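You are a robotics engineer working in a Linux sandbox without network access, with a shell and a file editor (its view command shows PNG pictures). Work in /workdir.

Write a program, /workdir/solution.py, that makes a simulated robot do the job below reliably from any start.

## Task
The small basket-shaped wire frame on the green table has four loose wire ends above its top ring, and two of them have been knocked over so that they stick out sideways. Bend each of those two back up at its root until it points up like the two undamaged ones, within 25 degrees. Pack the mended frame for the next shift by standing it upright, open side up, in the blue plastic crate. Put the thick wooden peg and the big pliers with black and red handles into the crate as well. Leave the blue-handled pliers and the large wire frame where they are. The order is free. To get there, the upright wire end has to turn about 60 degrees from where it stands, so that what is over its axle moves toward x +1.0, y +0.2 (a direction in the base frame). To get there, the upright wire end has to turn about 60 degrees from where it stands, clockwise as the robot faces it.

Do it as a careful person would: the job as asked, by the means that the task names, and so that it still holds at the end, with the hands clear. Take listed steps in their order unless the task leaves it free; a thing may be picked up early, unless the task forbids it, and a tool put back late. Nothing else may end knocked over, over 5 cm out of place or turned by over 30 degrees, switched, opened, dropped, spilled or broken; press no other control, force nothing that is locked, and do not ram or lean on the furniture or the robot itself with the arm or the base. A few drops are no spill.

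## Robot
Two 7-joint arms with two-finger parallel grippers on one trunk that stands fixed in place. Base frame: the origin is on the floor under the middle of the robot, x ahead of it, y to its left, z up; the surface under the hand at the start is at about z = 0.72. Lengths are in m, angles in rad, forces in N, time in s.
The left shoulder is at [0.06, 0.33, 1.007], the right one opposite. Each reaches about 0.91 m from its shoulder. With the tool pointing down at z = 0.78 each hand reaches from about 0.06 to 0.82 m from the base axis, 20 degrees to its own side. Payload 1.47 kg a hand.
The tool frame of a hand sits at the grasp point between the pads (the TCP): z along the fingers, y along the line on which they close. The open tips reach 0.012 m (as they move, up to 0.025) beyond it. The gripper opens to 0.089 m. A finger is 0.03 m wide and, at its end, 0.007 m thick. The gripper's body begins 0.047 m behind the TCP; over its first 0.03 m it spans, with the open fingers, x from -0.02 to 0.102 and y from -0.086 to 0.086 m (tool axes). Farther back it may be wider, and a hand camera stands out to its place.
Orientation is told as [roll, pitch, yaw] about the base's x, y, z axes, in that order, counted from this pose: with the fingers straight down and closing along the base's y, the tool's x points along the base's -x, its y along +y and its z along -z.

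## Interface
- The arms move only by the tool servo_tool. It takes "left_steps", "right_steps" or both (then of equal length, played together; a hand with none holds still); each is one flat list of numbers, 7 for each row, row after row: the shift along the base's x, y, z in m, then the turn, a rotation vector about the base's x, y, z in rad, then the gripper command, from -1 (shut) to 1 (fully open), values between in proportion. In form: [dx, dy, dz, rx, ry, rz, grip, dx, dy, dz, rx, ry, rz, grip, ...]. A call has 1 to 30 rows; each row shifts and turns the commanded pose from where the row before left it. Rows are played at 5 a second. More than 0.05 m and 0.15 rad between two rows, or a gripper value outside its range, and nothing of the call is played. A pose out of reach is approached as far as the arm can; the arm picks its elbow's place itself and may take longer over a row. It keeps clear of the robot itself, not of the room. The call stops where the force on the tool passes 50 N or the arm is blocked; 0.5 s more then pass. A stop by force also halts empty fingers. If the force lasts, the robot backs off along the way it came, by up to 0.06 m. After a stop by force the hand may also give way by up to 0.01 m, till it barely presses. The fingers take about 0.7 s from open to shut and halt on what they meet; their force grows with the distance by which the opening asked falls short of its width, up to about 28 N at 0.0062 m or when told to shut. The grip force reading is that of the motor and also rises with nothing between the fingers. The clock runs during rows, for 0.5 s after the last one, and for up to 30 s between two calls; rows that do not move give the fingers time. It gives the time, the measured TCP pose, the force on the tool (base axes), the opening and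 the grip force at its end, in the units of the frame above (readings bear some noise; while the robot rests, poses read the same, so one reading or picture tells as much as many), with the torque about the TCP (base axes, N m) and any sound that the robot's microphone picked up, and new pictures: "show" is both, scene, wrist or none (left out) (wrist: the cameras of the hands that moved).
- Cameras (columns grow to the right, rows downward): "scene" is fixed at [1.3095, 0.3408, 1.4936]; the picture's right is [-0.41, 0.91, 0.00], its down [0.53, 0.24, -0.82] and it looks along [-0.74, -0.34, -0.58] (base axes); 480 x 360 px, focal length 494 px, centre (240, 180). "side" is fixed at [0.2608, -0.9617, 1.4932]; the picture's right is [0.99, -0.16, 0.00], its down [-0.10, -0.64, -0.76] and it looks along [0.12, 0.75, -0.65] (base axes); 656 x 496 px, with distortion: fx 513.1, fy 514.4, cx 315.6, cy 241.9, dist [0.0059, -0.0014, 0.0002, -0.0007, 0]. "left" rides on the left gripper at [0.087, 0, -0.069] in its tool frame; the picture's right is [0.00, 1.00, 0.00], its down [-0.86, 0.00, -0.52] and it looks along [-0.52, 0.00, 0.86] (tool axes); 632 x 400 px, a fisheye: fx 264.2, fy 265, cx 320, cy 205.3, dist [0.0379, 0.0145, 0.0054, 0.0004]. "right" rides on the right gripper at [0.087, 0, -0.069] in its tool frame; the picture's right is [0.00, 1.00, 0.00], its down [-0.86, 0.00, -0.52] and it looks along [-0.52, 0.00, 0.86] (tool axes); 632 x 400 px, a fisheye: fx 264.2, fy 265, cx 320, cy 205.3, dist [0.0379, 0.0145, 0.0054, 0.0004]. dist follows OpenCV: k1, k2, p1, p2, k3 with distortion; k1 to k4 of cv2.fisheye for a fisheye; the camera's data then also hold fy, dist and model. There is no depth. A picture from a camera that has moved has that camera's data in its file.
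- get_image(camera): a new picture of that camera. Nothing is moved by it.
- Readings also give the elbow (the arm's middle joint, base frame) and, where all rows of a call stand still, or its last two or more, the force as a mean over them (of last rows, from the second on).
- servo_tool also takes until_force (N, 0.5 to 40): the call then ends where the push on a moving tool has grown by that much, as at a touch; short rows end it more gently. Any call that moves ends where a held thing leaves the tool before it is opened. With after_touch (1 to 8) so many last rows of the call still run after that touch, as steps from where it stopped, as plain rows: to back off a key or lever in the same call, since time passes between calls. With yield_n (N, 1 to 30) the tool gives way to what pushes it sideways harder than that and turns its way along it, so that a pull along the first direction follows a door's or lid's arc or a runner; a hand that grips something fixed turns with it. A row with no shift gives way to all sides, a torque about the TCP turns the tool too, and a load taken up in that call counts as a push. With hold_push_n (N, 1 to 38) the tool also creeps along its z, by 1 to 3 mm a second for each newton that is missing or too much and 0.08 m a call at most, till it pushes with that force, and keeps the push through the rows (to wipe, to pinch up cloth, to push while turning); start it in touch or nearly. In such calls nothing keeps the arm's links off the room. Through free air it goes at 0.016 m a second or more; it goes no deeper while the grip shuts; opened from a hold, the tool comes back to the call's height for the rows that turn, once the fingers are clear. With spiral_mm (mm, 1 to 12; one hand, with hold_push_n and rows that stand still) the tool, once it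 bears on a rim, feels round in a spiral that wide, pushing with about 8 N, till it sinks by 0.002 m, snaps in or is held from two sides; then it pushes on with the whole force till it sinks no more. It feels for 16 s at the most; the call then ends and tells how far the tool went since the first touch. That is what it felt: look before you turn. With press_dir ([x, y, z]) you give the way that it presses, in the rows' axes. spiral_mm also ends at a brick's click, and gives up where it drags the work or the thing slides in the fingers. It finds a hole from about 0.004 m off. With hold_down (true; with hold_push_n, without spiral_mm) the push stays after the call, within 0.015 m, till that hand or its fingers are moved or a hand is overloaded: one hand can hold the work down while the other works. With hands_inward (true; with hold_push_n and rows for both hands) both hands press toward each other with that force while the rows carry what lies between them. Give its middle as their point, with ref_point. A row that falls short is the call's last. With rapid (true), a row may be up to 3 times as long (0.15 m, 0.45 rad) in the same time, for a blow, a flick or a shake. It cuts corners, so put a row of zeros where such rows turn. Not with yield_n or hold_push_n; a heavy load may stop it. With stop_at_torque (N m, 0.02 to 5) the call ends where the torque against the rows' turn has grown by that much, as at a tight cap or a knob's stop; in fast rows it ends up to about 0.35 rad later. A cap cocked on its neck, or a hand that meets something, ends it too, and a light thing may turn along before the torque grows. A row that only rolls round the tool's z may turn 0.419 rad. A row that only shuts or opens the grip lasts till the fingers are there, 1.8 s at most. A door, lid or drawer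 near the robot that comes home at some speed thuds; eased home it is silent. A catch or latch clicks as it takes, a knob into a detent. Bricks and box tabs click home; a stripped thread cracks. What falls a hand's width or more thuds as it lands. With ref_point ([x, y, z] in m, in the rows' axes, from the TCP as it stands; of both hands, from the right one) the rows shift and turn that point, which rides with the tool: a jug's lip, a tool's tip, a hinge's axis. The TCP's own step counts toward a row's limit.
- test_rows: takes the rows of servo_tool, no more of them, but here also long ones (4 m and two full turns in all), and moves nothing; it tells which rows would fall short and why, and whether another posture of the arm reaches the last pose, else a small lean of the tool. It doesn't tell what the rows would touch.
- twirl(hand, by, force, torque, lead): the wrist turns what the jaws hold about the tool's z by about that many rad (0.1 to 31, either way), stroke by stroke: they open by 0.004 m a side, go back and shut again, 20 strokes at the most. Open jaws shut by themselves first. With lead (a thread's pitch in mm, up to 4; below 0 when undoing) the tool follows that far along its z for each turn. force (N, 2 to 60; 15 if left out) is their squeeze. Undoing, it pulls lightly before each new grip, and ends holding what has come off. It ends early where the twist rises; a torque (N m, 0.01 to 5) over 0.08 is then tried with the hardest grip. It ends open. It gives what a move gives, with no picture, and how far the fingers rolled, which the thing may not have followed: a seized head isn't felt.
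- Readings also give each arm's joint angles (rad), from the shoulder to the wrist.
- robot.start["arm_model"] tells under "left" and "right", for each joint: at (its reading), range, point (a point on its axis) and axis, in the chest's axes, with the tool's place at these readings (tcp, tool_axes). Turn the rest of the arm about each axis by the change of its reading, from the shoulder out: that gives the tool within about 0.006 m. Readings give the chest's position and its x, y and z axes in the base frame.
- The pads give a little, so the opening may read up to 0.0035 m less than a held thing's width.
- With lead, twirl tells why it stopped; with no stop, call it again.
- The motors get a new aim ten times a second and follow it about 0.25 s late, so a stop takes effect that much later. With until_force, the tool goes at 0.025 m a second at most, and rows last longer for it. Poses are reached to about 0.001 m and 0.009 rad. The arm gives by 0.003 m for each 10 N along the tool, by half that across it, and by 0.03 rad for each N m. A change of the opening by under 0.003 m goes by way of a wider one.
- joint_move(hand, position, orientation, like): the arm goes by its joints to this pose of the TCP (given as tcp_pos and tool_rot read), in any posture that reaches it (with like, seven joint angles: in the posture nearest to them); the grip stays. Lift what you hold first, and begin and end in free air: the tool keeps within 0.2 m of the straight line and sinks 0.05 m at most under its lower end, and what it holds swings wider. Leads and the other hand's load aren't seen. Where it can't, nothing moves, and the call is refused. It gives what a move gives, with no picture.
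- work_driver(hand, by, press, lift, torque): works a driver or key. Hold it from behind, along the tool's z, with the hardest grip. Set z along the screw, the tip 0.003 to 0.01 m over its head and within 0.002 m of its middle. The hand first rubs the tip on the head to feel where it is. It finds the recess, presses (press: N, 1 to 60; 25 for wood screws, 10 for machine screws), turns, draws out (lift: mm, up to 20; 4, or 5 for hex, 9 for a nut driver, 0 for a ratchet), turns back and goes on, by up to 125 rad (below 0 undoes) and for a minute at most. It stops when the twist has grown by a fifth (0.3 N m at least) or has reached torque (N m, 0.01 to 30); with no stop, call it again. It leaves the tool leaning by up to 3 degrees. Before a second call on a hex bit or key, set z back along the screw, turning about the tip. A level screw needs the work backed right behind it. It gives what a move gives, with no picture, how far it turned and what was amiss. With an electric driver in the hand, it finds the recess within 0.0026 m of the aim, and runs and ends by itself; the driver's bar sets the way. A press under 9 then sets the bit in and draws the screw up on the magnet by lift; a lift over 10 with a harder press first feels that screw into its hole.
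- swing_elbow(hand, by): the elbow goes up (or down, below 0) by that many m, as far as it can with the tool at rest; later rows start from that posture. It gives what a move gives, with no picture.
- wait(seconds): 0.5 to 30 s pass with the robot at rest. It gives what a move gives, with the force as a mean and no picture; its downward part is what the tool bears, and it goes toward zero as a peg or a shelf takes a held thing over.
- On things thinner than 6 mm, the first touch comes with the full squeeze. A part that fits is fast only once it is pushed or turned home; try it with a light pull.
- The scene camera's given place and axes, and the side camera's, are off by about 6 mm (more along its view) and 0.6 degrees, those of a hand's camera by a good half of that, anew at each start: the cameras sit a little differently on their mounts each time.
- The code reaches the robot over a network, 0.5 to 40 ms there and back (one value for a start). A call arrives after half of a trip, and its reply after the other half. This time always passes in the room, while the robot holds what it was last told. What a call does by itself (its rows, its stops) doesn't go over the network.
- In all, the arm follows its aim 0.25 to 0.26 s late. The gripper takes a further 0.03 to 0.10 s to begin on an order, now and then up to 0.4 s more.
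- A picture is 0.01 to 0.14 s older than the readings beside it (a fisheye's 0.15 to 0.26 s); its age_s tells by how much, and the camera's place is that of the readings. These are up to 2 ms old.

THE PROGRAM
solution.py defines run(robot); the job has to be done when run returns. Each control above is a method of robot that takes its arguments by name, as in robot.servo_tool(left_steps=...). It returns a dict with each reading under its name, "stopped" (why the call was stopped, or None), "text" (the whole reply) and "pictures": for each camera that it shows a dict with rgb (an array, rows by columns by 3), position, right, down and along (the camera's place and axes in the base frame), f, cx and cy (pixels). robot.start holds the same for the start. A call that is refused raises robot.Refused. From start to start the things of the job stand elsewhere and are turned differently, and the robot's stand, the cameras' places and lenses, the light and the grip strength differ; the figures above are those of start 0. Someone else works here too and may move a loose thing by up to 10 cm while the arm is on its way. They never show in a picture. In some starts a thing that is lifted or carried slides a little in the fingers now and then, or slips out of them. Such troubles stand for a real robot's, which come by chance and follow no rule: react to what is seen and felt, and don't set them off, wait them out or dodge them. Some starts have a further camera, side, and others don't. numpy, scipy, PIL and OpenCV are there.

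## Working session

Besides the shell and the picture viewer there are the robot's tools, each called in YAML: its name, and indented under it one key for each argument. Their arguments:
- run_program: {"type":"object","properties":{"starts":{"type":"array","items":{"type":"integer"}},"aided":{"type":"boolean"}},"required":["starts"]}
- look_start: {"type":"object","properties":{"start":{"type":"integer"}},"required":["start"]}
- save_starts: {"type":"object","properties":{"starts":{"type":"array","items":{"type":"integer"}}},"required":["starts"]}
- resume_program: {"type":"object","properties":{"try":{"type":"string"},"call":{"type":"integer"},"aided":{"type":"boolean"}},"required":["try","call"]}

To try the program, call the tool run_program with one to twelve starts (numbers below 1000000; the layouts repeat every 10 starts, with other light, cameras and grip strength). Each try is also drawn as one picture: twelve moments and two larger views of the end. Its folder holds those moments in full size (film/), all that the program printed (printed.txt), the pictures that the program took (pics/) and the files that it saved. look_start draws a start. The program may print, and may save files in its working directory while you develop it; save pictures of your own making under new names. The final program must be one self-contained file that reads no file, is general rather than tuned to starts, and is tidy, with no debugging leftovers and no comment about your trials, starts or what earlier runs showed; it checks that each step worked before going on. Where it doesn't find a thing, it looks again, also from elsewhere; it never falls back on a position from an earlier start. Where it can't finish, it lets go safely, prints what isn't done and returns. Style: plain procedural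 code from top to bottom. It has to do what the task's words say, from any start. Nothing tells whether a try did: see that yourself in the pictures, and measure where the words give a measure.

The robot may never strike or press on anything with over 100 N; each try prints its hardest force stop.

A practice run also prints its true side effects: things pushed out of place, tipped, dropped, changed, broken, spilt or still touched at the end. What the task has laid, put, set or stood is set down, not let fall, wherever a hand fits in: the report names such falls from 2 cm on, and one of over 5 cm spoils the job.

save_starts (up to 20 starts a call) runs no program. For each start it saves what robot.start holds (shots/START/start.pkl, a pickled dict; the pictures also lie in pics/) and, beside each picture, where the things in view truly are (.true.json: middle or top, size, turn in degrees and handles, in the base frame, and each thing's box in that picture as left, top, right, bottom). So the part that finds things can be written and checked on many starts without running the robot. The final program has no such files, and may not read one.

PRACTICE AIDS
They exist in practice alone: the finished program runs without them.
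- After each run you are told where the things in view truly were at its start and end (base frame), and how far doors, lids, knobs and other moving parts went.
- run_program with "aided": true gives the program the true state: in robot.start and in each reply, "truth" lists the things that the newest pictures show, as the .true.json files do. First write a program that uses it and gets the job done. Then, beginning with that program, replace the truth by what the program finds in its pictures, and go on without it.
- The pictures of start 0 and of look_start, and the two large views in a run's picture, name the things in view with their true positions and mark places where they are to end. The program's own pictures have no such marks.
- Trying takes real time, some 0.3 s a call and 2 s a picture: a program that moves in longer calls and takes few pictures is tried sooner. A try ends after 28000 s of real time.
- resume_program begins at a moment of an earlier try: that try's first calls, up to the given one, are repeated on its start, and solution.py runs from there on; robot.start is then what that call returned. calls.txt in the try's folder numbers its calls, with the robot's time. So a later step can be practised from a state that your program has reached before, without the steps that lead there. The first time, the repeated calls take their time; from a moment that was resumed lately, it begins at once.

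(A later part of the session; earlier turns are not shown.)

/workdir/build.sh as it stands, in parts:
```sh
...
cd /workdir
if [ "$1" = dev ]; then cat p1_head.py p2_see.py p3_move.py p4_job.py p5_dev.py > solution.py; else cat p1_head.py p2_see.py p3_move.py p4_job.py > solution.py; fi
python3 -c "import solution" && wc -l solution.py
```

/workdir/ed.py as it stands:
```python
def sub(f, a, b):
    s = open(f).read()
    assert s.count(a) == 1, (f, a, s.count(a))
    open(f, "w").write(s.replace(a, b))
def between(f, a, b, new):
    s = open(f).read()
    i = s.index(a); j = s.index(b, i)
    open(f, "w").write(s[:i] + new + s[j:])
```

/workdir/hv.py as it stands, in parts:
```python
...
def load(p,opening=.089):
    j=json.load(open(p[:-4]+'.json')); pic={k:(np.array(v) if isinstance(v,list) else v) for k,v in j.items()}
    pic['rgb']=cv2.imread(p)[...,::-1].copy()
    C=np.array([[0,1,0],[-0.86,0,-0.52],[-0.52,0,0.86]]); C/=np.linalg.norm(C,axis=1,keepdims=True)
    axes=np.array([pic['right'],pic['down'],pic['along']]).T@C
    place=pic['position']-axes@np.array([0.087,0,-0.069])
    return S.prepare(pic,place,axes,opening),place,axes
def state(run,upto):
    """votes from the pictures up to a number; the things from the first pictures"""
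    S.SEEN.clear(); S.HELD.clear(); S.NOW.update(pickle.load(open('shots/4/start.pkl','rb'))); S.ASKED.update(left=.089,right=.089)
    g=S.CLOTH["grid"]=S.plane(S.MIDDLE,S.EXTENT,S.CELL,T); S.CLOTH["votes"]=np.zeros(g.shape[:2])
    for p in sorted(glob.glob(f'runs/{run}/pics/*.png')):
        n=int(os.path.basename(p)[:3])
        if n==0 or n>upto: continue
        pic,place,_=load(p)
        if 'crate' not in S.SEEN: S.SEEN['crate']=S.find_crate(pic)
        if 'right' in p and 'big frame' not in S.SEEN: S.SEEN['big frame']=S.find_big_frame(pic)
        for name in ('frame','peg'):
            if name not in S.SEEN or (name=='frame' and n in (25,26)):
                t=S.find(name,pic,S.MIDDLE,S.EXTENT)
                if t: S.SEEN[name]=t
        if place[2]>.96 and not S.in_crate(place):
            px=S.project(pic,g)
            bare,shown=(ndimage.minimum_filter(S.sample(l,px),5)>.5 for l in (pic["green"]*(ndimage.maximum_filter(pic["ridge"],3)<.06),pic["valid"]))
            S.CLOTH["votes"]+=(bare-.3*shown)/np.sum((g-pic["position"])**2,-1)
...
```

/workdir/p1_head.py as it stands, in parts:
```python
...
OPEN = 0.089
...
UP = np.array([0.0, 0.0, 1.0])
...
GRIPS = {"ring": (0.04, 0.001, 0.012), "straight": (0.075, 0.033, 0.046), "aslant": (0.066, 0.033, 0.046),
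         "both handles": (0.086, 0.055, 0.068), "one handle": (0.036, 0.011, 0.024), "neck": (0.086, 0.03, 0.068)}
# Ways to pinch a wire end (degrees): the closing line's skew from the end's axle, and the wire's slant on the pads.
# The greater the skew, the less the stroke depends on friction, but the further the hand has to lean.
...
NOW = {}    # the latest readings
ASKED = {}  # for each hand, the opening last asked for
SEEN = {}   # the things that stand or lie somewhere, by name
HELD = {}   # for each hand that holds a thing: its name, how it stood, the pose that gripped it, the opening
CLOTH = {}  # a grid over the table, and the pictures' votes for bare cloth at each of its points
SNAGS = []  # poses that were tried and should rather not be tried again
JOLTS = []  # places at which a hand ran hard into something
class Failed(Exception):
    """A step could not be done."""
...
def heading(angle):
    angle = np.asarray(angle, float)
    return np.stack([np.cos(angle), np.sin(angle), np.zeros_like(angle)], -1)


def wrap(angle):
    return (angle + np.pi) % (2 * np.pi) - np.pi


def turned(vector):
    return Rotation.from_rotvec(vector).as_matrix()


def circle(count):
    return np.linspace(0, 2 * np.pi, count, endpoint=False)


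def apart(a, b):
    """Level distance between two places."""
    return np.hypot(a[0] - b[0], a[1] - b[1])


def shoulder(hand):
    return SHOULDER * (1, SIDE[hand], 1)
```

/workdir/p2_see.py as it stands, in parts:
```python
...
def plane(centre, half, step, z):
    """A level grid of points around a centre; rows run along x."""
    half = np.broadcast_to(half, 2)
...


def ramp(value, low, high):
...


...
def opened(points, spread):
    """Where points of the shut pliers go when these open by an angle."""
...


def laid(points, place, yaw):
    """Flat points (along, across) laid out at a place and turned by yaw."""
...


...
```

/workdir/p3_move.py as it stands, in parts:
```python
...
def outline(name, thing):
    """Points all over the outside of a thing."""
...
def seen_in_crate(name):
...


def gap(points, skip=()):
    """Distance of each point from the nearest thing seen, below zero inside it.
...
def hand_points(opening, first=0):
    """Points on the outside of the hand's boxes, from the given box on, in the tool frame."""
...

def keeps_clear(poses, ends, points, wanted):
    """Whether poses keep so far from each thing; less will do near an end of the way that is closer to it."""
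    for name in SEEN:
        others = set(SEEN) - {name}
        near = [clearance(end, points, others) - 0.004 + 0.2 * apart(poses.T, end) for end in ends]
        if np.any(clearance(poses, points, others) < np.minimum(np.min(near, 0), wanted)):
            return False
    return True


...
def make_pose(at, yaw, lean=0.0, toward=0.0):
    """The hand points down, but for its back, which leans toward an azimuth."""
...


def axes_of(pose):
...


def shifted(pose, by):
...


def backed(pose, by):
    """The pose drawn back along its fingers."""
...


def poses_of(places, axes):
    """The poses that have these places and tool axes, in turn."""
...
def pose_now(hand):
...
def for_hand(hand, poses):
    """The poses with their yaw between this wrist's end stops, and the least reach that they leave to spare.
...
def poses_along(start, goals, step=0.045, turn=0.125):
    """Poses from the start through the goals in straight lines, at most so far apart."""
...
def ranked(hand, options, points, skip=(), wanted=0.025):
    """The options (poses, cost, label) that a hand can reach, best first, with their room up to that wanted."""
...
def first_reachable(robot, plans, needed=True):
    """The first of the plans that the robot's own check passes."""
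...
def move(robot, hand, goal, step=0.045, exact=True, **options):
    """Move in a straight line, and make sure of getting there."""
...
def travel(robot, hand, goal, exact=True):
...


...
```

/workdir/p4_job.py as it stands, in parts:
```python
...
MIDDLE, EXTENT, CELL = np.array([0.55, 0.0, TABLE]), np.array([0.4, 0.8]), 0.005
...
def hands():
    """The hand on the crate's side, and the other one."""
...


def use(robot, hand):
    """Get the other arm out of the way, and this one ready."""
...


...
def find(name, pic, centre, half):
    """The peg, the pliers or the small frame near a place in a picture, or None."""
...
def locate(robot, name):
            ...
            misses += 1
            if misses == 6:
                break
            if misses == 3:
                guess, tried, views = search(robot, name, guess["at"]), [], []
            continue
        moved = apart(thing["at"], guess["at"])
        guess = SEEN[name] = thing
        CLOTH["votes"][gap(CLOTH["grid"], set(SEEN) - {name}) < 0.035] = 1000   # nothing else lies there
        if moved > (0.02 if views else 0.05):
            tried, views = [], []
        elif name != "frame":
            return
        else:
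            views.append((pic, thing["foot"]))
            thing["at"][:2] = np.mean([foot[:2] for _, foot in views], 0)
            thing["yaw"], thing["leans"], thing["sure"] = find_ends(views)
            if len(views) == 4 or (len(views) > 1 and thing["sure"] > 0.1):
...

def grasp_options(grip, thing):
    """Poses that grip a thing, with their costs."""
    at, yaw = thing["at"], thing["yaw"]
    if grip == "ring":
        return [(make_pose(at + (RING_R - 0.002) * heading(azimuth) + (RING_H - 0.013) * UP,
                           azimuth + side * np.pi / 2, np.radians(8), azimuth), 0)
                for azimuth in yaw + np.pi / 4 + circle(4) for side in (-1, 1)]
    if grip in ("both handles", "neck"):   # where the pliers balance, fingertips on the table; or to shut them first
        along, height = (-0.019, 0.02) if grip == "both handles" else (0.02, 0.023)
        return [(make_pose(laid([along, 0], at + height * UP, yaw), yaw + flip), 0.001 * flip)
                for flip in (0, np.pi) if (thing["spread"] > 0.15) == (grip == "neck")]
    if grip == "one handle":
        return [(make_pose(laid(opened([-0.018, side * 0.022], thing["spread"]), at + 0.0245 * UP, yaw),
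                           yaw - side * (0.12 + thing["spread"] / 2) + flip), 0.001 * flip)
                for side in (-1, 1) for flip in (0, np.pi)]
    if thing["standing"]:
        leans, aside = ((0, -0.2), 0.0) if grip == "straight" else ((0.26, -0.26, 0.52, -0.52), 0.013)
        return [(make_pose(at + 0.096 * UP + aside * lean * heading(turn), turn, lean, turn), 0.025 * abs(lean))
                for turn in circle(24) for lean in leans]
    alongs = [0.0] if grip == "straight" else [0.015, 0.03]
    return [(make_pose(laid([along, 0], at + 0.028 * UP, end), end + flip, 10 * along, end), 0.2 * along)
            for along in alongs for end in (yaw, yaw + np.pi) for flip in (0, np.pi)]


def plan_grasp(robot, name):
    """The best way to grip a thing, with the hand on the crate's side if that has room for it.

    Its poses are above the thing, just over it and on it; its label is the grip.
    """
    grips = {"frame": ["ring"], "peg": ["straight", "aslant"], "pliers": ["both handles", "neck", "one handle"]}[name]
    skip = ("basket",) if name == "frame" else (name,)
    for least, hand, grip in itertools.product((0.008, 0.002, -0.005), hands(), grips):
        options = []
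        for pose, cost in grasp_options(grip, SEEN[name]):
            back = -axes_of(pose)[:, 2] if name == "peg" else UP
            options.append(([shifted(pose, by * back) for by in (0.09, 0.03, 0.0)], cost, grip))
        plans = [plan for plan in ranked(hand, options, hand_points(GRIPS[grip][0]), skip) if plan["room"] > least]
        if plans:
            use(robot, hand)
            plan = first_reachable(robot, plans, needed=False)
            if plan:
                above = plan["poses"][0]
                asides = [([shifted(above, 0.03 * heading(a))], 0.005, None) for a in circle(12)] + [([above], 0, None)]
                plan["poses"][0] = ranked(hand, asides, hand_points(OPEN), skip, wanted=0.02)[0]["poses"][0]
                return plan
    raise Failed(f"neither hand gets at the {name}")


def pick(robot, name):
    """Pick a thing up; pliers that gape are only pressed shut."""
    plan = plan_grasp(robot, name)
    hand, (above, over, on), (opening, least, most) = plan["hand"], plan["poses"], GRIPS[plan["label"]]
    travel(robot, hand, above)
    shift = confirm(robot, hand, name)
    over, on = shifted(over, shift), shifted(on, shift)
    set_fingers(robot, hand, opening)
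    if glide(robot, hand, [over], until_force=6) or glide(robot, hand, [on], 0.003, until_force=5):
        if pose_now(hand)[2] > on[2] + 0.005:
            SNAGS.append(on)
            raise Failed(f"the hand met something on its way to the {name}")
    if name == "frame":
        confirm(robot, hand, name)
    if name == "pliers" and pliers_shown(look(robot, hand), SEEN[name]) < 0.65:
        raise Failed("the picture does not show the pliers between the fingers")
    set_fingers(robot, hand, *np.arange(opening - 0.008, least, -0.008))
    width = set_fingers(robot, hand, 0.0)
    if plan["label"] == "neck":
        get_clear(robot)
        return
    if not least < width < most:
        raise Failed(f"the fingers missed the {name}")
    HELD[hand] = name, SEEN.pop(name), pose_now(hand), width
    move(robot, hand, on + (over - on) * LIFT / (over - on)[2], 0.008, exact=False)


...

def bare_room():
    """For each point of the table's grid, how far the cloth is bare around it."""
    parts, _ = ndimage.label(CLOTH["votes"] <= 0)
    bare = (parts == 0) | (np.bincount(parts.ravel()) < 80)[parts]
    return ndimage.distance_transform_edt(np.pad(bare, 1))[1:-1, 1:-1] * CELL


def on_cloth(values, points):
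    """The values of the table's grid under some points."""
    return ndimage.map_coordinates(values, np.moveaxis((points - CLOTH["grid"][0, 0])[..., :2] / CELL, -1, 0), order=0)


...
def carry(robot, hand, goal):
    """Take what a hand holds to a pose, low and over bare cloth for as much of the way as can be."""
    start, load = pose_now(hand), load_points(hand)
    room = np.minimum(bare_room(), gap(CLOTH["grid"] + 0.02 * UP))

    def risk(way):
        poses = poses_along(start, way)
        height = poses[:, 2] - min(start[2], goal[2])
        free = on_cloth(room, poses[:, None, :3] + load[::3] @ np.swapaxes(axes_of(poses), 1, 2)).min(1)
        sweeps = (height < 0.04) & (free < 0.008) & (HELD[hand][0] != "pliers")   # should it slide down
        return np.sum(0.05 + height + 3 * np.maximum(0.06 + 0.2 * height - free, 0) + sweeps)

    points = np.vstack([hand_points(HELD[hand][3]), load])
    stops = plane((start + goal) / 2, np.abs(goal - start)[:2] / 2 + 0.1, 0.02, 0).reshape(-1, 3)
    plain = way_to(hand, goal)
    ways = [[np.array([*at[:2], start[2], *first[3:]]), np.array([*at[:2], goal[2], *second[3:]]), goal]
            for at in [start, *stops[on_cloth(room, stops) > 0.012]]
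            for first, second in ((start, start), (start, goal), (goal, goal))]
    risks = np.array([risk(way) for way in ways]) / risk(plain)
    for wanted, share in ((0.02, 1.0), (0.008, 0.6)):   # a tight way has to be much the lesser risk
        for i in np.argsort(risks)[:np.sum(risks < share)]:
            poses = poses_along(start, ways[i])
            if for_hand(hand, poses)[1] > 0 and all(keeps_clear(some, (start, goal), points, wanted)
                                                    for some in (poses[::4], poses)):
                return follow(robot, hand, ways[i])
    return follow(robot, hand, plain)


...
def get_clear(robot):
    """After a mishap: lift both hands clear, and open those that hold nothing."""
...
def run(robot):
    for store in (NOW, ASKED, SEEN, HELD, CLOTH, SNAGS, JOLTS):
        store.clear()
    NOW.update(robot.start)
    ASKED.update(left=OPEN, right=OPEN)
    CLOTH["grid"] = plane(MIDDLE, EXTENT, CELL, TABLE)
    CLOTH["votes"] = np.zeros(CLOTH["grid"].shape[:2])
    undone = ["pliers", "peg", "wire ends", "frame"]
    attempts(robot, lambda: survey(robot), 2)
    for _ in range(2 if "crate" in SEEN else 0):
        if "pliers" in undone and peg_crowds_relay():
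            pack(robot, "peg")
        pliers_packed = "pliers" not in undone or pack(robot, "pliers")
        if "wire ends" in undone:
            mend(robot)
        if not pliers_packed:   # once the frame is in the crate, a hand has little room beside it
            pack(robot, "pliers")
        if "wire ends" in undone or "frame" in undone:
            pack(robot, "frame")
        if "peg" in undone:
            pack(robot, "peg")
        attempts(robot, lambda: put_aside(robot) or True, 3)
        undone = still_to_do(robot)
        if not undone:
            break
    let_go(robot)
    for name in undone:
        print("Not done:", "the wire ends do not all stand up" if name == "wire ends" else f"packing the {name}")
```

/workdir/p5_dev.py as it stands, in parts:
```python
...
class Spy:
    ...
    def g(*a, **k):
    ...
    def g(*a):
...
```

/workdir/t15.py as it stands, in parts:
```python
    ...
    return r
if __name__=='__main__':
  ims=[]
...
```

View /workdir/v/m105.png

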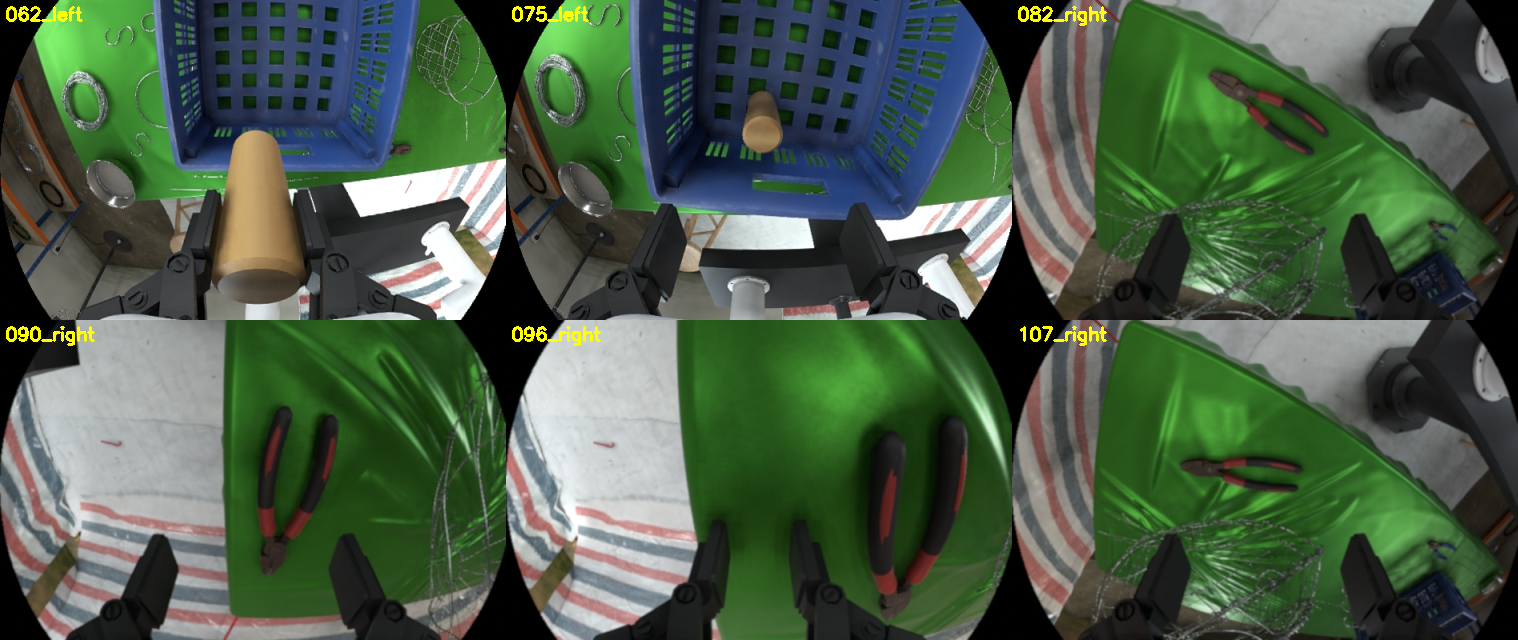

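```bash
cd /workdir && ls shots | tr '\n' ' '; ls shots/5/pics; python3 - <<'E'
import json,glob
for s in range(10):
    p=glob.glob(f'/workdir/shots/{s}/pics/*scene*.true.json')
    j=json.load(open(p[0]))
    L=j if isinstance(j,list) else j.get('things',j)
    if s==0: print(json.dumps(L)[:1800])
E
python3 - <<'E'
import cv2,numpy as np,glob
T=[]
for s in (0,5):
    for c in ('side','scene'):
        p=glob.glob(f'/workdir/shots/{s}/pics/*{c}.png')
        if p:
            im=cv2.imread(p[0]); T.append(cv2.resize(im,(760,570),interpolation=cv2.INTER_CUBIC))
T+=[T[0]*0]*(-len(T)%2)
cv2.imwrite('/workdir/v/m.png',np.vstack([np.hstack(T[i:i+2]) for i in range(0,len(T),2)]))
E
```

```text
0 1 10 11 12 13 14 15 16 17 18 19 2 3 30 31 32 33 34 35 36 37 38 39 4 40 41 42 43 44 45 46 47 48 49 5 6 7 8 9 000_left.json
000_left.png
000_left.true.json
000_right.json
000_right.png
000_right.true.json
000_scene.json
000_scene.png
000_scene.true.json
000_side.json
000_side.png
000_side.true.json
[{"name": "small started wire frame", "centre": [0.64, -0.05, 0.77], "size": [0.174, 0.173, 0.102], "yaw": 180.0, "tilt": 0, "foot_top_z": [0.72, 0.821], "box": [157, 205, 245, 291]}, {"name": "crate", "top": [0.681, 0.259, 0.733], "size": [0.362, 0.262], "yaw": 180.0}, {"name": "thick wooden mandrel", "centre": [0.37, -0.233, 0.78], "size": [0.04, 0.04, 0.12], "yaw": 87.0, "tilt": 0, "foot_top_z": [0.72, 0.84], "box": [180, 139, 198, 185]}, {"name": "combination pliers", "centre": [0.423, -0.469, 0.728], "size": [0.21, 0.048, 0.019], "yaw": -98.0, "tilt": 0, "foot_top_z": [0.719, 0.738], "box": [76, 158, 137, 180]}, {"name": "small blue pliers", "centre": [0.419, 0.0, 0.727], "size": [0.168, 0.039, 0.015], "yaw": -85.0, "tilt": 0, "foot_top_z": [0.719, 0.734], "box": [231, 206, 285, 216]},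 {"name": "pliers handle", "centre": [0.443, 0.012, 0.726], "moves": "turns", "axis": [0.0, 0.0, -1.0], "pivot": [0.43, -0.04, 0.727], "now": 6.0, "shut_open": [0.0, 32.0], "box": [232, 204, 278, 227]}, {"name": "raised wire end tip", "centre": [0.614, -0.493, 0.987], "moves": "turns", "axis": [-0.22, -0.7, 0.68], "pivot": [0.605, -0.501, 0.982], "now": -0.0, "shut_open": [0.0, 178.0]}, {"name": "raised wire end middle", "centre": [0.595, -0.508, 0.977], "moves": "turns", "axis": [-0.67, 0.62, 0.41], "pivot": [0.586, -0.514, 0.971], "now": 0.0, "shut_open": [0.0, 178.0]}, {"name": "short cut length of wire", "centre": [0.404, 0.31, 0.721], "corners": [[0.408, 0.16, 0.721], [0.408, 0.16, 0.721], [0.411, 0.46, 0.721], [0.411, 0.46, 0.721]], "top_z": 0.721, "box": [329, 228, 463, 267]}, {"name": "long cut length of wire", "centre": [0.37, 0.345, 0.721], "corners": [[0.373, 0.16, 0.721], [0.373, 0.16, 0.721], [0.377, 0.53, 0.721], [0.377, 0.53, 0.721]], "top_z": 0.721}, {"name": "middle c
```

View /workdir/v/m.png

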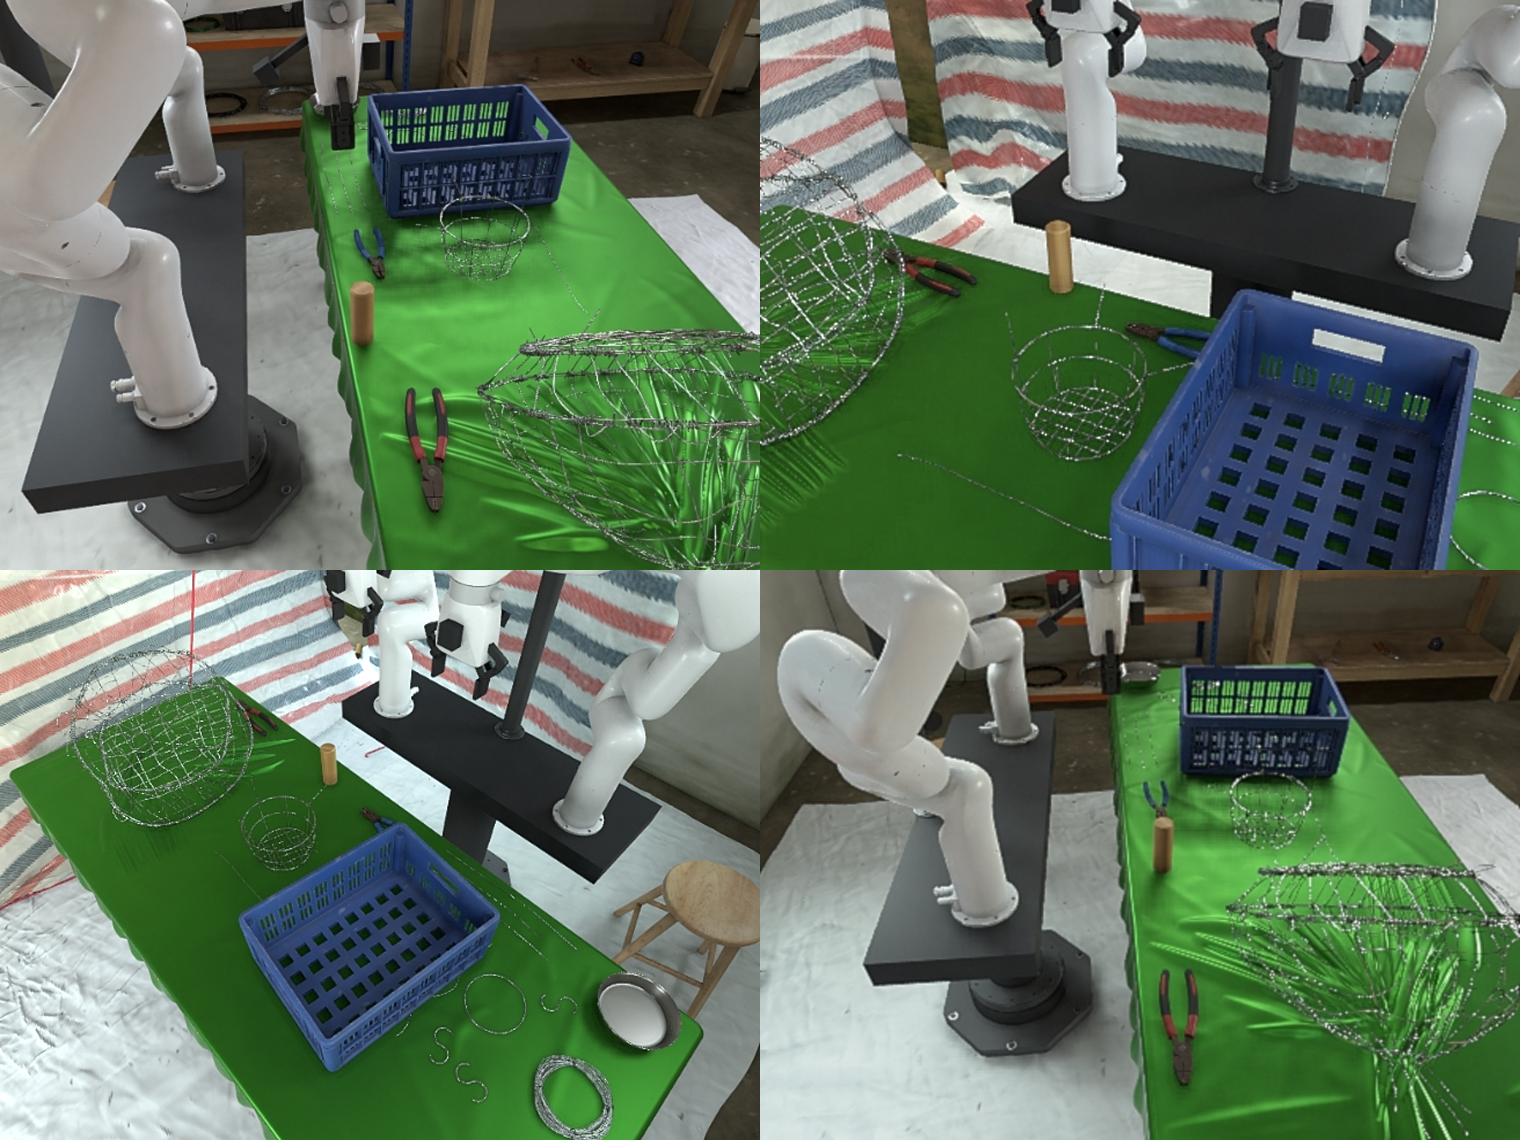

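```bash
cd /workdir && mkdir -p bak/d && cp p1_head.py p2_see.py p3_move.py p4_job.py bak/d/ && python3 - <<'E'
from ed import sub, between
sub('p1_head.py', '''         "both handles": (0.086, 0.055, 0.068), "one handle": (0.036, 0.011, 0.024), "neck": (0.086, 0.03, 0.068)}
''', '''         "both handles": (0.086, 0.055, 0.068), "one handle": (0.036, 0.011, 0.024), "neck": (0.086, 0.03, 0.068),
         "drag": (0.036, 0.011, 0.024)}
# Places at which to pinch a handle of the pliers: towards the head, across, and the handle's slope there.
HANDLE = ((-0.018, 0.022, -0.12), (-0.05, 0.0245, 0.0), (-0.078, 0.0235, 0.15))
''')
sub('p1_head.py', '''CLOTH = {}  # a grid over the table, and the pictures' votes for bare cloth at each of its points
''', '''CLOTH = {}  # a grid over the table, the pictures' votes for bare cloth on it, and where only things of the job lay
''')
sub('p4_job.py', '''        CLOTH["votes"][gap(CLOTH["grid"], set(SEEN) - {name}) < 0.035] = 1000   # nothing else lies there
''', '''        CLOTH["taken"] |= gap(CLOTH["grid"], set(SEEN) - {name}) < 0.035
''')
sub('p4_job.py', '''    CLOTH["votes"] = np.zeros(CLOTH["grid"].shape[:2])
''', '''    CLOTH["votes"] = np.zeros(CLOTH["grid"].shape[:2])
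    CLOTH["taken"] = CLOTH["votes"] > 0
''')
between('p4_job.py', 'def bare_room():', 'def on_cloth(', '''def table_room():
    """For each point of the table's grid, how far inside the table's edge it lies."""
    parts, _ = ndimage.label(CLOTH["votes"] > 0)
    cloth = ((parts > 0) & (np.bincount(parts.ravel()) > 200)[parts]).astype(np.uint8)
    if cloth.any():
        cv2.fillConvexPoly(cloth, cv2.convexHull(cv2.findNonZero(cloth)), 1)
    return ndimage.distance_transform_edt(np.pad(cloth, 1))[1:-1, 1:-1] * CELL


def bare_room():
    """For each point of the table's grid, how far the cloth is bare around it, but for the things of the job."""
    parts, _ = ndimage.label((CLOTH["votes"] <= 0) & ~CLOTH["taken"])
    bare = (parts == 0) | (np.bincount(parts.ravel()) < 80)[parts]
    return np.minimum(ndimage.distance_transform_edt(bare) * CELL, table_room())


''')
sub('p4_job.py', '''    room = np.minimum(bare_room(), gap(CLOTH["grid"] + 0.02 * UP))

    def risk(way):
        poses = poses_along(start, way)
        height = poses[:, 2] - min(start[2], goal[2])
        free = on_cloth(room, poses[:, None, :3] + load[::3] @ np.swapaxes(axes_of(poses), 1, 2)).min(1)
        sweeps = (height < 0.04) & (free < 0.008) & (HELD[hand][0] != "pliers")   # should it slide down
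        return np.sum(0.05 + height + 3 * np.maximum(0.06 + 0.2 * height - free, 0) + sweeps)
''', '''    room, inside = np.minimum(bare_room(), gap(CLOTH["grid"] + 0.02 * UP)), table_room()

    def risk(way):
        poses = poses_along(start, way)
        height = poses[:, 2] - min(start[2], goal[2])
        track = poses[:, None, :3] + load[::3] @ np.swapaxes(axes_of(poses), 1, 2)
        free = on_cloth(room, track).min(1)
        sweeps = (height < 0.04) & (free < 0.008) & (HELD[hand][0] != "pliers")   # should it slide down
        falls = 3 * ramp(on_cloth(inside, track.mean(1)), 0.04, 0.0)   # should it slip out
        return np.sum(0.05 + height + 3 * np.maximum(0.06 + 0.2 * height - free, 0) + sweeps + falls)
''')
sub('p4_job.py', '''    if grip == "one handle":
        return [(make_pose(laid(opened([-0.018, side * 0.022], thing["spread"]), at + 0.0245 * UP, yaw),
                           yaw - side * (0.12 + thing["spread"] / 2) + flip), 0.001 * flip)
                for side in (-1, 1) for flip in (0, np.pi)]
''', '''    if grip == "one handle":
        return [(handle_pose(thing, HANDLE[0], side, flip), 0.001 * flip) for side in (-1, 1) for flip in (0, np.pi)]
    if grip == "drag":
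        return [(handle_pose(thing, place, side, flip, along, across), 0.01 * abs(along) + 0.03 * abs(across))
                for place, side, flip in itertools.product(HANDLE, (-1, 1), (0, np.pi))
                for along, across in itertools.product((0, -0.3, 0.3, -0.6, 0.6), (0, -0.3, 0.3))]
''')
sub('p4_job.py', '''def grasp_options(grip, thing):
''', '''def handle_pose(pliers, place, side, flip, along=0.0, across=0.0):
    """The pose that pinches one handle of the pliers, fingertips on the table, leaning along and across it."""
    u, v, slope = place
    middle = laid(opened([u, side * v], pliers["spread"]), pliers["at"] + 0.009 * UP, pliers["yaw"])
    yaw = pliers["yaw"] + side * (slope - pliers["spread"] / 2)
    roll = turned(across * heading(yaw))
    axes = roll @ axes_of(make_pose(middle, yaw + flip, along, yaw))
    depth = np.abs(axes[2]) @ (0.015, 0.025, 0.0245)
    return poses_of([middle + (depth - 0.009) / np.cos(across) * roll[:, 2]], axes[None])[0]


def grasp_options(grip, thing):
''')
between('p4_job.py', 'def plan_grasp(robot, name):', '    travel(robot, hand, above)\n    shift = confirm', '''def drag_way(hand, start):
    """The corners of a way on which a hand slides the pliers over bare cloth to a freer place, if there is one."""
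    room, body, way = bare_room(), outline("pliers", SEEN["pliers"]), [shifted(start, 0.003 * UP)]
    parts = hand_points(GRIPS["drag"][0]), (body - start[:3]) @ axes_of(start)
    shifts = plane((0, 0), 0.2, 0.02, 0).reshape(-1, 3)
    for _ in range(3):
        track = body + np.linspace(0, 1, 11)[:, None, None, None] * shifts[:, None]
        bare = on_cloth(room, track)
        clear = np.min([gap(track[-1] + rise * UP, ("pliers",)).min(1) for rise in (0, 0.1)], 0)
        costs = (np.maximum(0.08 - clear, 0) + np.maximum(0.03 - bare[-1].min(1), 0)
                 + 0.05 * apart(track[-1].mean(1).T, shoulder(hands()[0])))
        gains = costs[len(shifts) // 2] - costs - 0.05 * np.linalg.norm(shifts, axis=1)
        gains[np.any((bare == 0) & (bare[0] > 0), (0, 2))] = 0
        for i in np.argsort(-gains)[:np.sum(gains > 0.008)]:
            poses = poses_along(way[-1], [shifted(way[-1], shifts[i])], 0.03)
            if for_hand(hand, poses)[1] > 0.004 and all(keeps_clear(poses, way[-1:], points, 0.015, ("pliers",))
                                                        for points in parts):
                way.append(poses[-1])
                body = body + shifts[i]
                break
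    return way if len(way) > 1 else []


def grips_for(name):
    """The grips that a thing may be taken with, the surest first."""
    if name != "pliers":
        return ["ring"] if name == "frame" else ["straight", "aslant"]
    gaping, drag = SEEN[name]["spread"] > 0.15, [] if seen_in_crate(name) else ["drag"]
    return ["neck", *drag, "one handle"] if gaping else ["both handles", "one handle", *drag]


def plan_grasp(robot, name):
    """The best way to grip a thing, with the hand on the crate's side if that has room for it.

    Its poses are above the thing, just over it and on it; its label is the grip.
    """
    skip = ("basket",) if name == "frame" else (name,)
    for least, hand, grip in itertools.product((0.008, 0.002, -0.005), hands(), grips_for(name)):
        options = []
        for pose, cost in grasp_options(grip, SEEN[name]):
            back = UP if name == "frame" else -axes_of(pose)[:, 2]
            options.append(([shifted(pose, by * back) for by in (0.09, 0.03, 0.0)], cost, grip))
        plans = [plan for plan in ranked(hand, options, hand_points(GRIPS[grip][0]), skip) if plan["room"] > least]
        if grip == "drag":
            plans = list(itertools.islice((plan for plan in plans[:8] if drag_way(hand, plan["poses"][-1])), 2))
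        if plans:
            use(robot, hand)
            plan = first_reachable(robot, plans, needed=False)
            if plan:
                above = plan["poses"][0]
                asides = [([shifted(above, 0.03 * heading(a))], 0.005, None) for a in circle(12)] + [([above], 0, None)]
                plan["poses"][0] = ranked(hand, asides, hand_points(OPEN), skip, wanted=0.02)[0]["poses"][0]
                return plan
    raise Failed(f"neither hand gets at the {name}")


def pick(robot, name):
    """Pick a thing up; pliers are only pressed shut if they gape, or slid away if there is no room to take them."""
    plan = plan_grasp(robot, name)
    hand, (above, over, on), (opening, least, most) = plan["hand"], plan["poses"], GRIPS[plan["label"]]
''')
sub('p4_job.py', '''        return [(make_pose(laid([along, 0], at + height * UP, yaw), yaw + flip), 0.001 * flip)
                for flip in (0, np.pi) if (thing["spread"] > 0.15) == (grip == "neck")]
''', '''        return [(make_pose(laid([along, 0], at + height * UP, yaw), yaw + flip), 0.001 * flip) for flip in (0, np.pi)]
''')
sub('p4_job.py', '''    if plan["label"] == "neck":
        get_clear(robot)
        return
    if not least < width < most:
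        raise Failed(f"the fingers missed the {name}")
    HELD[hand]''', '''    if plan["label"] != "neck" and not least < width < most:
        raise Failed(f"the fingers missed the {name}")
    if plan["label"] == "drag":
        for corner in drag_way(hand, pose_now(hand)):
            by = (corner - pose_now(hand))[:3] * (1, 1, 0)
            move(robot, hand, corner, 0.005, exact=False, until_force=12)
            SEEN[name]["at"] += by
    if plan["label"] in ("neck", "drag"):
        get_clear(robot)
        return
    HELD[hand]''')
sub('p3_move.py', '''def keeps_clear(poses, ends, points, wanted):''', '''def keeps_clear(poses, ends, points, wanted, skip=()):''')
sub('p3_move.py', '''    for name in SEEN:
        others = set(SEEN) - {name}
''', '''    for name in set(SEEN) - set(skip):
        others = set(SEEN) - {name}
''')
s=open('hv.py').read().replace('S.CLOTH["votes"]=np.zeros(g.shape[:2])','S.CLOTH["votes"]=np.zeros(g.shape[:2]); S.CLOTH["taken"]=S.CLOTH["votes"]>0'); open('hv.py','w').write(s)
E
./build.sh; cat t17.py; python3 - <<'E'
import json,glob
for s in range(10):
    d={}
    for p in glob.glob(f'/workdir/shots/{s}/pics/*.true.json'):
        for t in json.load(open(p)):
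            if 'centre' in t and any(k in t['name'] for k in ('combination','large','mandrel','blue pliers')): d[t['name'][:14]]=(t['centre'][:2],t.get('yaw'))
    print(s,d)
E
```

```text
1492 solution.py
from hv import *
ims=[]
for run,upto,edge,pl in (('043_start107',77,.28,(.363,-.6,333,31)),('043_start105',125,.33,(.491,-.614,-68,0)),('043_start100',125,.33,(.464,-.54,-46,4))):
    state(run,upto); print(run,{k:np.round(v['at'][:2],3) for k,v in S.SEEN.items()})
    g=S.CLOTH['grid']; room0=S.bare_room()
    print(' first bare x at y=-.6,-.5,-.4,-.3,-.2:',[round(float(g[np.argmax(room0[:,j]>0),j,0]),3) for j in (40,60,80,100,120)],'edge',edge)
    S.SEEN['pliers']={'at':np.array([*pl[:2],T]),'yaw':np.radians(pl[2]),'spread':np.radians(pl[3])}
    for name in ('pliers','frame','peg'): S.CLOTH["votes"][S.gap(g,set(S.SEEN)-{name})<.035]=1000
    ims.append(np.hstack([draw(r,[(np.linspace((edge,-.8,T),(edge,.2,T),100),(255,255,255))])[:380,:560] for r in (room0,S.bare_room())]))
cv2.imwrite('v/m.png',np.vstack(ims))
0 {}
1 {}
2 {}
3 {}
4 {}
5 {}
6 {}
7 {}
8 {}
9 {}
```

```bash
cd /workdir && nproc && cat > t18.py <<'E'
"""fuzz: displaced pliers -> grips, drags"""
import sys, time, collections, multiprocessing as mp
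from hv import *
class R:
    def test_rows(s,**k): return {}
S.use=lambda *a:None
def setup(n):
    f=f'/tmp/st{n}.pkl'
    if not os.path.exists(f):
        run=f'043_start{n}'; state(run,45)
        for p in sorted(glob.glob(f'runs/{run}/pics/*right.png'))[1:]:
            t=S.find('pliers',load(p)[0],S.MIDDLE,S.EXTENT)
            if t: S.SEEN['pliers']=t; break
        pickle.dump((dict(S.SEEN),dict(S.CLOTH)),open(f,'wb'))
    a,b=pickle.load(open(f,'rb')); S.SEEN.clear(); S.SEEN.update(a); S.CLOTH.update(b)
    S.NOW.update(pickle.load(open('shots/4/start.pkl','rb'))); S.ASKED.update(left=.089,right=.089)
    for name in ('pliers','frame','peg'): mark(name)
def mark(name): S.CLOTH['taken']=S.CLOTH['taken']|(S.gap(S.CLOTH['grid'],set(S.SEEN)-{name})<.035)
def solve(opens):
    seq=[]
    for k in range(6):
        mark('pliers')
        try: p=S.plan_grasp(R(),'pliers')
        except S.Failed: return seq+['FAIL']
        tag=p['label']+('!' if p['room']<=.008 else '')
        if p['label']=='drag':
            w=S.drag_way(p['hand'],p['poses'][-1]); S.SEEN['pliers']['at']=S.SEEN['pliers']['at']+(w[-1]-w[0])[:3]
            if opens: S.SEEN['pliers']['spread']=.5
            seq.append(tag)
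        elif p['label']=='neck': S.SEEN['pliers']['spread']=0.; seq.append(tag)
        else: return seq+[tag+(' GAPING' if S.SEEN['pliers']['spread']>.15 else '')]
    return seq+['LOOP']
def one(a):
    n,seed=a; setup(n); r=np.random.default_rng(seed*1000+n); p0=dict(S.SEEN['pliers']); inside=S.table_room()
    while 1:
        p=dict(p0,at=p0['at']+r.uniform(.05,.1)*S.heading(r.uniform(0,6.283)),yaw=p0['yaw']+r.uniform(-.96,.96),spread=r.choice([0,0,r.uniform(0,.55)]))
        S.SEEN['pliers']=p; o=S.outline('pliers',p)
        if S.on_cloth(inside,(p['at']+[.015,0,0])[None])[0]>0 and S.gap(o,('pliers','big frame')).min()>0 and S.gap(o,set(S.SEEN)-{'big frame'}).min()>-.07: break
    d=(n,seed,np.round(p['at'][:2],3).tolist(),int(np.degrees(S.wrap(p['yaw']))),int(np.degrees(p['spread'])),round(float(S.gap(p['at'][None]+.1*S.UP,set(S.SEEN)-{'big frame'})[0]),3))
    t=time.time(); return d,solve(seed%2),round(time.time()-t,1)
if __name__=='__main__':
    with mp.Pool() as P:
        P.map(setup,range(100,110))
        for n in range(100,110): setup(n); print(n,{k:np.round(v['at'][:2],3).tolist() for k,v in S.SEEN.items()},int(np.degrees(S.SEEN['pliers']['yaw'])))
        res=P.map(one,[(n,s) for n in range(100,110) for s in range(int(sys.argv[1]))],1)
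    for k,v in collections.Counter(' > '.join(r[1]) for r in res).most_common(): print(v,k)
    for r in res:
        if any(w in r[1][-1] for w in ('FAIL','LOOP','GAP')): print(r)
    print('max time',max(r[2] for r in res))
E
OMP_NUM_THREADS=1 timeout 560 python3 t18.py 20
```

```text
2
100 {'crate': [0.683, 0.263], 'frame': [0.639, -0.047], 'peg': [0.369, -0.233], 'big frame': [0.672, -0.532], 'pliers': [0.431, -0.466]} 261
101 {'crate': [0.678, 0.355], 'frame': [0.64, 0.057], 'peg': [0.767, -0.159], 'big frame': [0.667, -0.448], 'pliers': [0.387, -0.519]} 85
102 {'crate': [0.634, 0.306], 'frame': [0.587, -0.001], 'peg': [0.628, -0.159], 'big frame': [0.616, -0.49], 'pliers': [0.372, -0.272]} 277
103 {'crate': [0.577, 0.315], 'frame': [0.543, 0.0], 'peg': [0.575, -0.232], 'big frame': [0.573, -0.502], 'pliers': [0.309, -0.545]} 296
104 {'crate': [0.578, 0.307], 'frame': [0.538, 0.005], 'peg': [0.527, -0.2], 'big frame': [0.566, -0.499], 'pliers': [0.268, -0.499]} 269
105 {'crate': [0.711, 0.237], 'frame': [0.657, -0.123], 'peg': [0.413, -0.232], 'big frame': [0.672, -0.532], 'pliers': [0.403, -0.618]} 266
106 {'crate': [0.583, 0.363], 'frame': [0.541, 0.045], 'peg': [0.57, -0.098], 'big frame': [0.575, -0.466], 'pliers': [0.329, -0.305]} 270
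107 {'crate': [0.63, 0.312], 'frame': [0.568, -0.016], 'peg': [0.664, -0.199], 'big frame': [0.627, -0.499], 'pliers': [0.358, -0.538]} 278
108 {'crate': [0.583, 0.311], 'frame': [0.541, -0.0], 'big frame': [0.578, -0.498], 'peg': [0.311, -0.098], 'pliers': [0.309, -0.625]} 237
109 {'crate': [0.625, 0.312], 'frame': [0.593, 0.005], 'peg': [0.652, -0.263], 'big frame': [0.621, -0.49], 'pliers': [0.352, -0.469]} 91
61 both handles
35 drag > neck > both handles
19 neck > both handles
18 drag > both handles
15 FAIL
15 one handle
8 drag > drag > neck > both handles
5 drag > drag > both handles
4 drag > one handle GAPING
3 drag! > both handles
2 drag > drag > drag > neck > both handles
2 drag! > drag > neck > both handles
2 drag! > neck > both handles
1 drag > drag > drag > neck > drag > both handles
1 drag > drag > drag > one handle GAPING
1 drag! > drag > both handles
1 drag > one handle
1 drag > drag > neck > drag > drag > drag > LOOP
1 drag > drag > one handle
1 one handle!
1 neck > drag > neck > drag > neck > both handles
1 drag > neck > drag > neck > both handles
1 one handle GAPING
1 drag! > neck > drag > neck > both handles
((100, 2, [0.493, -0.486], -124, 0, -0.005), ['FAIL'], 0.7)
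((100, 6, [0.438, -0.52], -98, 28, 0.044), ['drag', 'drag', 'drag', 'one handle GAPING'], 3.3)
((100, 10, [0.481, -0.425], -144, 0, 0.029), ['FAIL'], 0.7)
((100, 19, [0.348, -0.486], -131, 6, 0.137), ['drag', 'drag', 'neck', 'drag', 'drag', 'drag', 'LOOP'], 4.4)
((101, 14, [0.472, -0.482], 134, 0, 0.007), ['FAIL'], 0.6)
((103, 8, [0.372, -0.54], -94, 0, 0.015), ['FAIL'], 0.7)
((103, 13, [0.353, -0.519], -12, 0, 0.031), ['FAIL'], 2.8)
((104, 8, [0.317, -0.518], -129, 0, 0.06), ['FAIL'], 3.1)
((104, 11, [0.341, -0.548], -115, 13, 0.04), ['FAIL'], 0.7)
((104, 15, [0.234, -0.421], -65, 0, 0.151), ['FAIL'], 5.0)
((105, 2, [0.466, -0.545], -130, 0, 0.016), ['FAIL'], 0.7)
((105, 5, [0.481, -0.574], -76, 0, 0.005), ['FAIL'], 0.7)
((105, 9, [0.472, -0.597], -102, 0, 0.02), ['FAIL'], 0.7)
((106, 16, [0.374, -0.377], -40, 25, 0.029), ['FAIL'], 5.2)
((107, 5, [0.299, -0.497], -109, 0, 0.138), ['drag', 'one handle GAPING'], 1.3)
((107, 6, [0.337, -0.489], -106, 30, 0.099), ['drag', 'one handle GAPING'], 1.3)
((107, 13, [0.298, -0.494], -103, 21, 0.138), ['drag', 'one handle GAPING'], 1.3)
((107, 15, [0.437, -0.485], -118, 0, -0.0), ['FAIL'], 0.8)
((108, 10, [0.392, -0.592], -110, 0, 0.019), ['FAIL'], 0.7)
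((108, 13, [0.387, -0.569], -88, 0, 0.014), ['FAIL'], 0.7)
((108, 17, [0.329, -0.561], -104, 0, 0.067), ['drag', 'one handle GAPING'], 1.5)
((109, 5, [0.335, -0.53], 76, 25, 0.098), ['one handle GAPING'], 1.0)
max time 5.2
```

```bash
cd /workdir && cat > t19.py <<'E'
from t18 import *
import itertools
C=[(100,[0.493,-0.486],-124,0),(100,[0.481,-0.425],-144,0),(101,[0.472,-0.482],134,0),(103,[0.372,-0.54],-94,0),(103,[0.353,-0.519],-12,0),(104,[0.317,-0.518],-129,0),(104,[0.341,-0.548],-115,13),(104,[0.234,-0.421],-65,0),(105,[0.466,-0.545],-130,0),(105,[0.481,-0.574],-76,0),(105,[0.472,-0.597],-102,0),(106,[0.374,-0.377],-40,25),(107,[0.437,-0.485],-118,0),(108,[0.392,-0.592],-110,0),(108,[0.387,-0.569],-88,0),(100,[.464,-.534],-48,4),(105,[.493,-.615],-68,0)]
def best(places,alongs,acrosses,op=.036):
    th=S.SEEN['pliers']; o=[]
    for pl,side,flip,al,ac in itertools.product(places,(-1,1),(0,np.pi),alongs,acrosses):
        p=S.handle_pose(th,pl,side,flip,al,ac); o.append(([S.backed(p,b) for b in (.09,.03,0)],0,(pl[0],al,ac)))
    r=S.ranked('right',o,S.hand_points(op),('pliers',),wanted=.05)
    if not r: return None
    b=max(r,key=lambda p:p['room']); return round(b['room']*1000),b['label']
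def f(c):
    n,xy,yaw,sp=c; setup(n); S.SEEN['pliers']={'at':np.array([*xy,T]),'yaw':np.radians(yaw),'spread':np.radians(sp)}
    A=(0,-.3,.3,-.6,.6); A2=A+(-.9,.9)
    return c,best(S.HANDLE,A,(0,-.3,.3)),best(S.HANDLE,A2,(0,-.3,.3)),best(S.HANDLE,A2,(0,-.3,.3,-.55,.55)),best([(.068,0,0)],A2,(0,),.05),best([(.085,0,0)],A2,(0,-.25,.25),.045)
with mp.Pool() as P:
    for r in P.map(f,C): print(*r)
E
OMP_NUM_THREADS=1 timeout 560 python3 t19.py
```

```text
(100, [0.493, -0.486], -124, 0) (-38, (-0.018, 0.6, 0.3)) (-37, (-0.018, 0.9, 0.3)) (-17, (-0.018, 0.9, 0.55)) (-18, (0.068, 0.9, 0)) (-1, (0.085, 0.9, 0.25))
(100, [0.481, -0.425], -144, 0) (-12, (-0.018, 0, 0.3)) (-12, (-0.018, 0, 0.3)) (11, (-0.018, -0.3, 0.55)) (19, (0.068, 0.6, 0)) (33, (0.085, 0.6, 0))
(101, [0.472, -0.482], 134, 0) (-38, (-0.018, 0, -0.3)) (-38, (-0.018, 0, -0.3)) (-12, (-0.018, 0, -0.55)) (-21, (0.068, 0, 0)) (16, (0.085, 0, -0.25))
(103, [0.372, -0.54], -94, 0) (-18, (-0.078, 0.6, 0.3)) (-18, (-0.078, 0.6, 0.3)) (0, (-0.018, 0.9, 0.55)) (-4, (0.068, 0.9, 0)) (13, (0.085, 0.9, 0.25))
(103, [0.353, -0.519], -12, 0) (50, (-0.078, 0, 0.3)) (50, (-0.078, 0, 0.3)) (50, (-0.078, 0.3, 0.55)) (-96, (0.068, 0, 0)) (-80, (0.085, -0.3, 0.25))
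(104, [0.317, -0.518], -129, 0) (12, (-0.018, 0.6, 0)) (12, (-0.018, 0.6, 0)) (18, (-0.018, -0.6, 0.55)) (50, (0.068, 0.3, 0)) (50, (0.085, 0, 0))
(104, [0.341, -0.548], -115, 13) (-9, (-0.018, 0.6, 0)) (-3, (-0.018, 0.9, 0)) (0, (-0.078, -0.6, 0.55)) (46, (0.068, 0.6, 0)) (50, (0.085, 0.6, 0))
(104, [0.234, -0.421], -65, 0) (50, (-0.05, 0.6, 0.3)) (50, (-0.018, 0.9, 0.3)) (50, (-0.078, -0.6, -0.55)) (37, (0.068, 0, 0)) (39, (0.085, 0.3, 0.25))
(105, [0.466, -0.545], -130, 0) (-13, (-0.018, 0.6, 0.3)) (-11, (-0.018, 0.9, 0.3)) (-3, (-0.018, 0.9, 0.55)) (27, (0.068, 0.6, 0)) (47, (0.085, 0.3, 0.25))
(105, [0.481, -0.574], -76, 0) (-11, (-0.078, 0, 0.3)) (-11, (-0.078, 0, 0.3)) (12, (-0.078, 0.3, 0.55)) (-52, (0.068, 0.6, 0)) (-25, (0.085, 0.6, 0.25))
(105, [0.472, -0.597], -102, 0) (-12, (-0.018, 0.6, 0.3)) (-8, (-0.018, 0.9, 0.3)) (10, (-0.018, 0.6, 0.55)) (17, (0.068, 0.6, 0)) (36, (0.085, 0.3, 0.25))
(106, [0.374, -0.377], -40, 25) (50, (-0.078, -0.6, -0.3)) (50, (-0.078, -0.6, -0.3)) (50, (-0.078, -0.9, -0.55)) (-78, (0.068, -0.3, 0)) (-89, (0.085, -0.3, -0.25))
(107, [0.437, -0.485], -118, 0) (-32, (-0.018, 0.6, 0.3)) (-30, (-0.018, 0.9, 0.3)) (-9, (-0.018, 0.9, 0.55)) (-8, (0.068, 0.6, 0)) (9, (0.085, 0.9, 0.25))
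(108, [0.392, -0.592], -110, 0) (-11, (-0.018, 0.6, 0.3)) (-11, (-0.018, 0.9, 0.3)) (-11, (-0.018, 0.9, 0.3)) (32, (0.068, 0.6, 0)) (50, (0.085, 0.3, 0.25))
(108, [0.387, -0.569], -88, 0) (-19, (-0.018, 0.6, 0.3)) (-18, (-0.018, 0.9, 0.3)) (6, (-0.018, 0.6, 0.55)) (-1, (0.068, 0.9, 0)) (16, (0.085, 0.9, 0.25))
(100, [0.464, -0.534], -48, 4) (44, (-0.078, 0, 0.3)) (44, (-0.078, 0, 0.3)) (50, (-0.078, 0, 0.55)) (-87, (0.068, -0.3, 0)) (-79, (0.085, -0.3, 0.25))
(105, [0.493, -0.615], -68, 0) (-14, (-0.078, 0, 0.3)) (-14, (-0.078, 0, 0.3)) (10, (-0.078, 0.3, 0.55)) (-50, (0.068, 0.3, 0)) (-23, (0.085, 0.3, 0.25))
```

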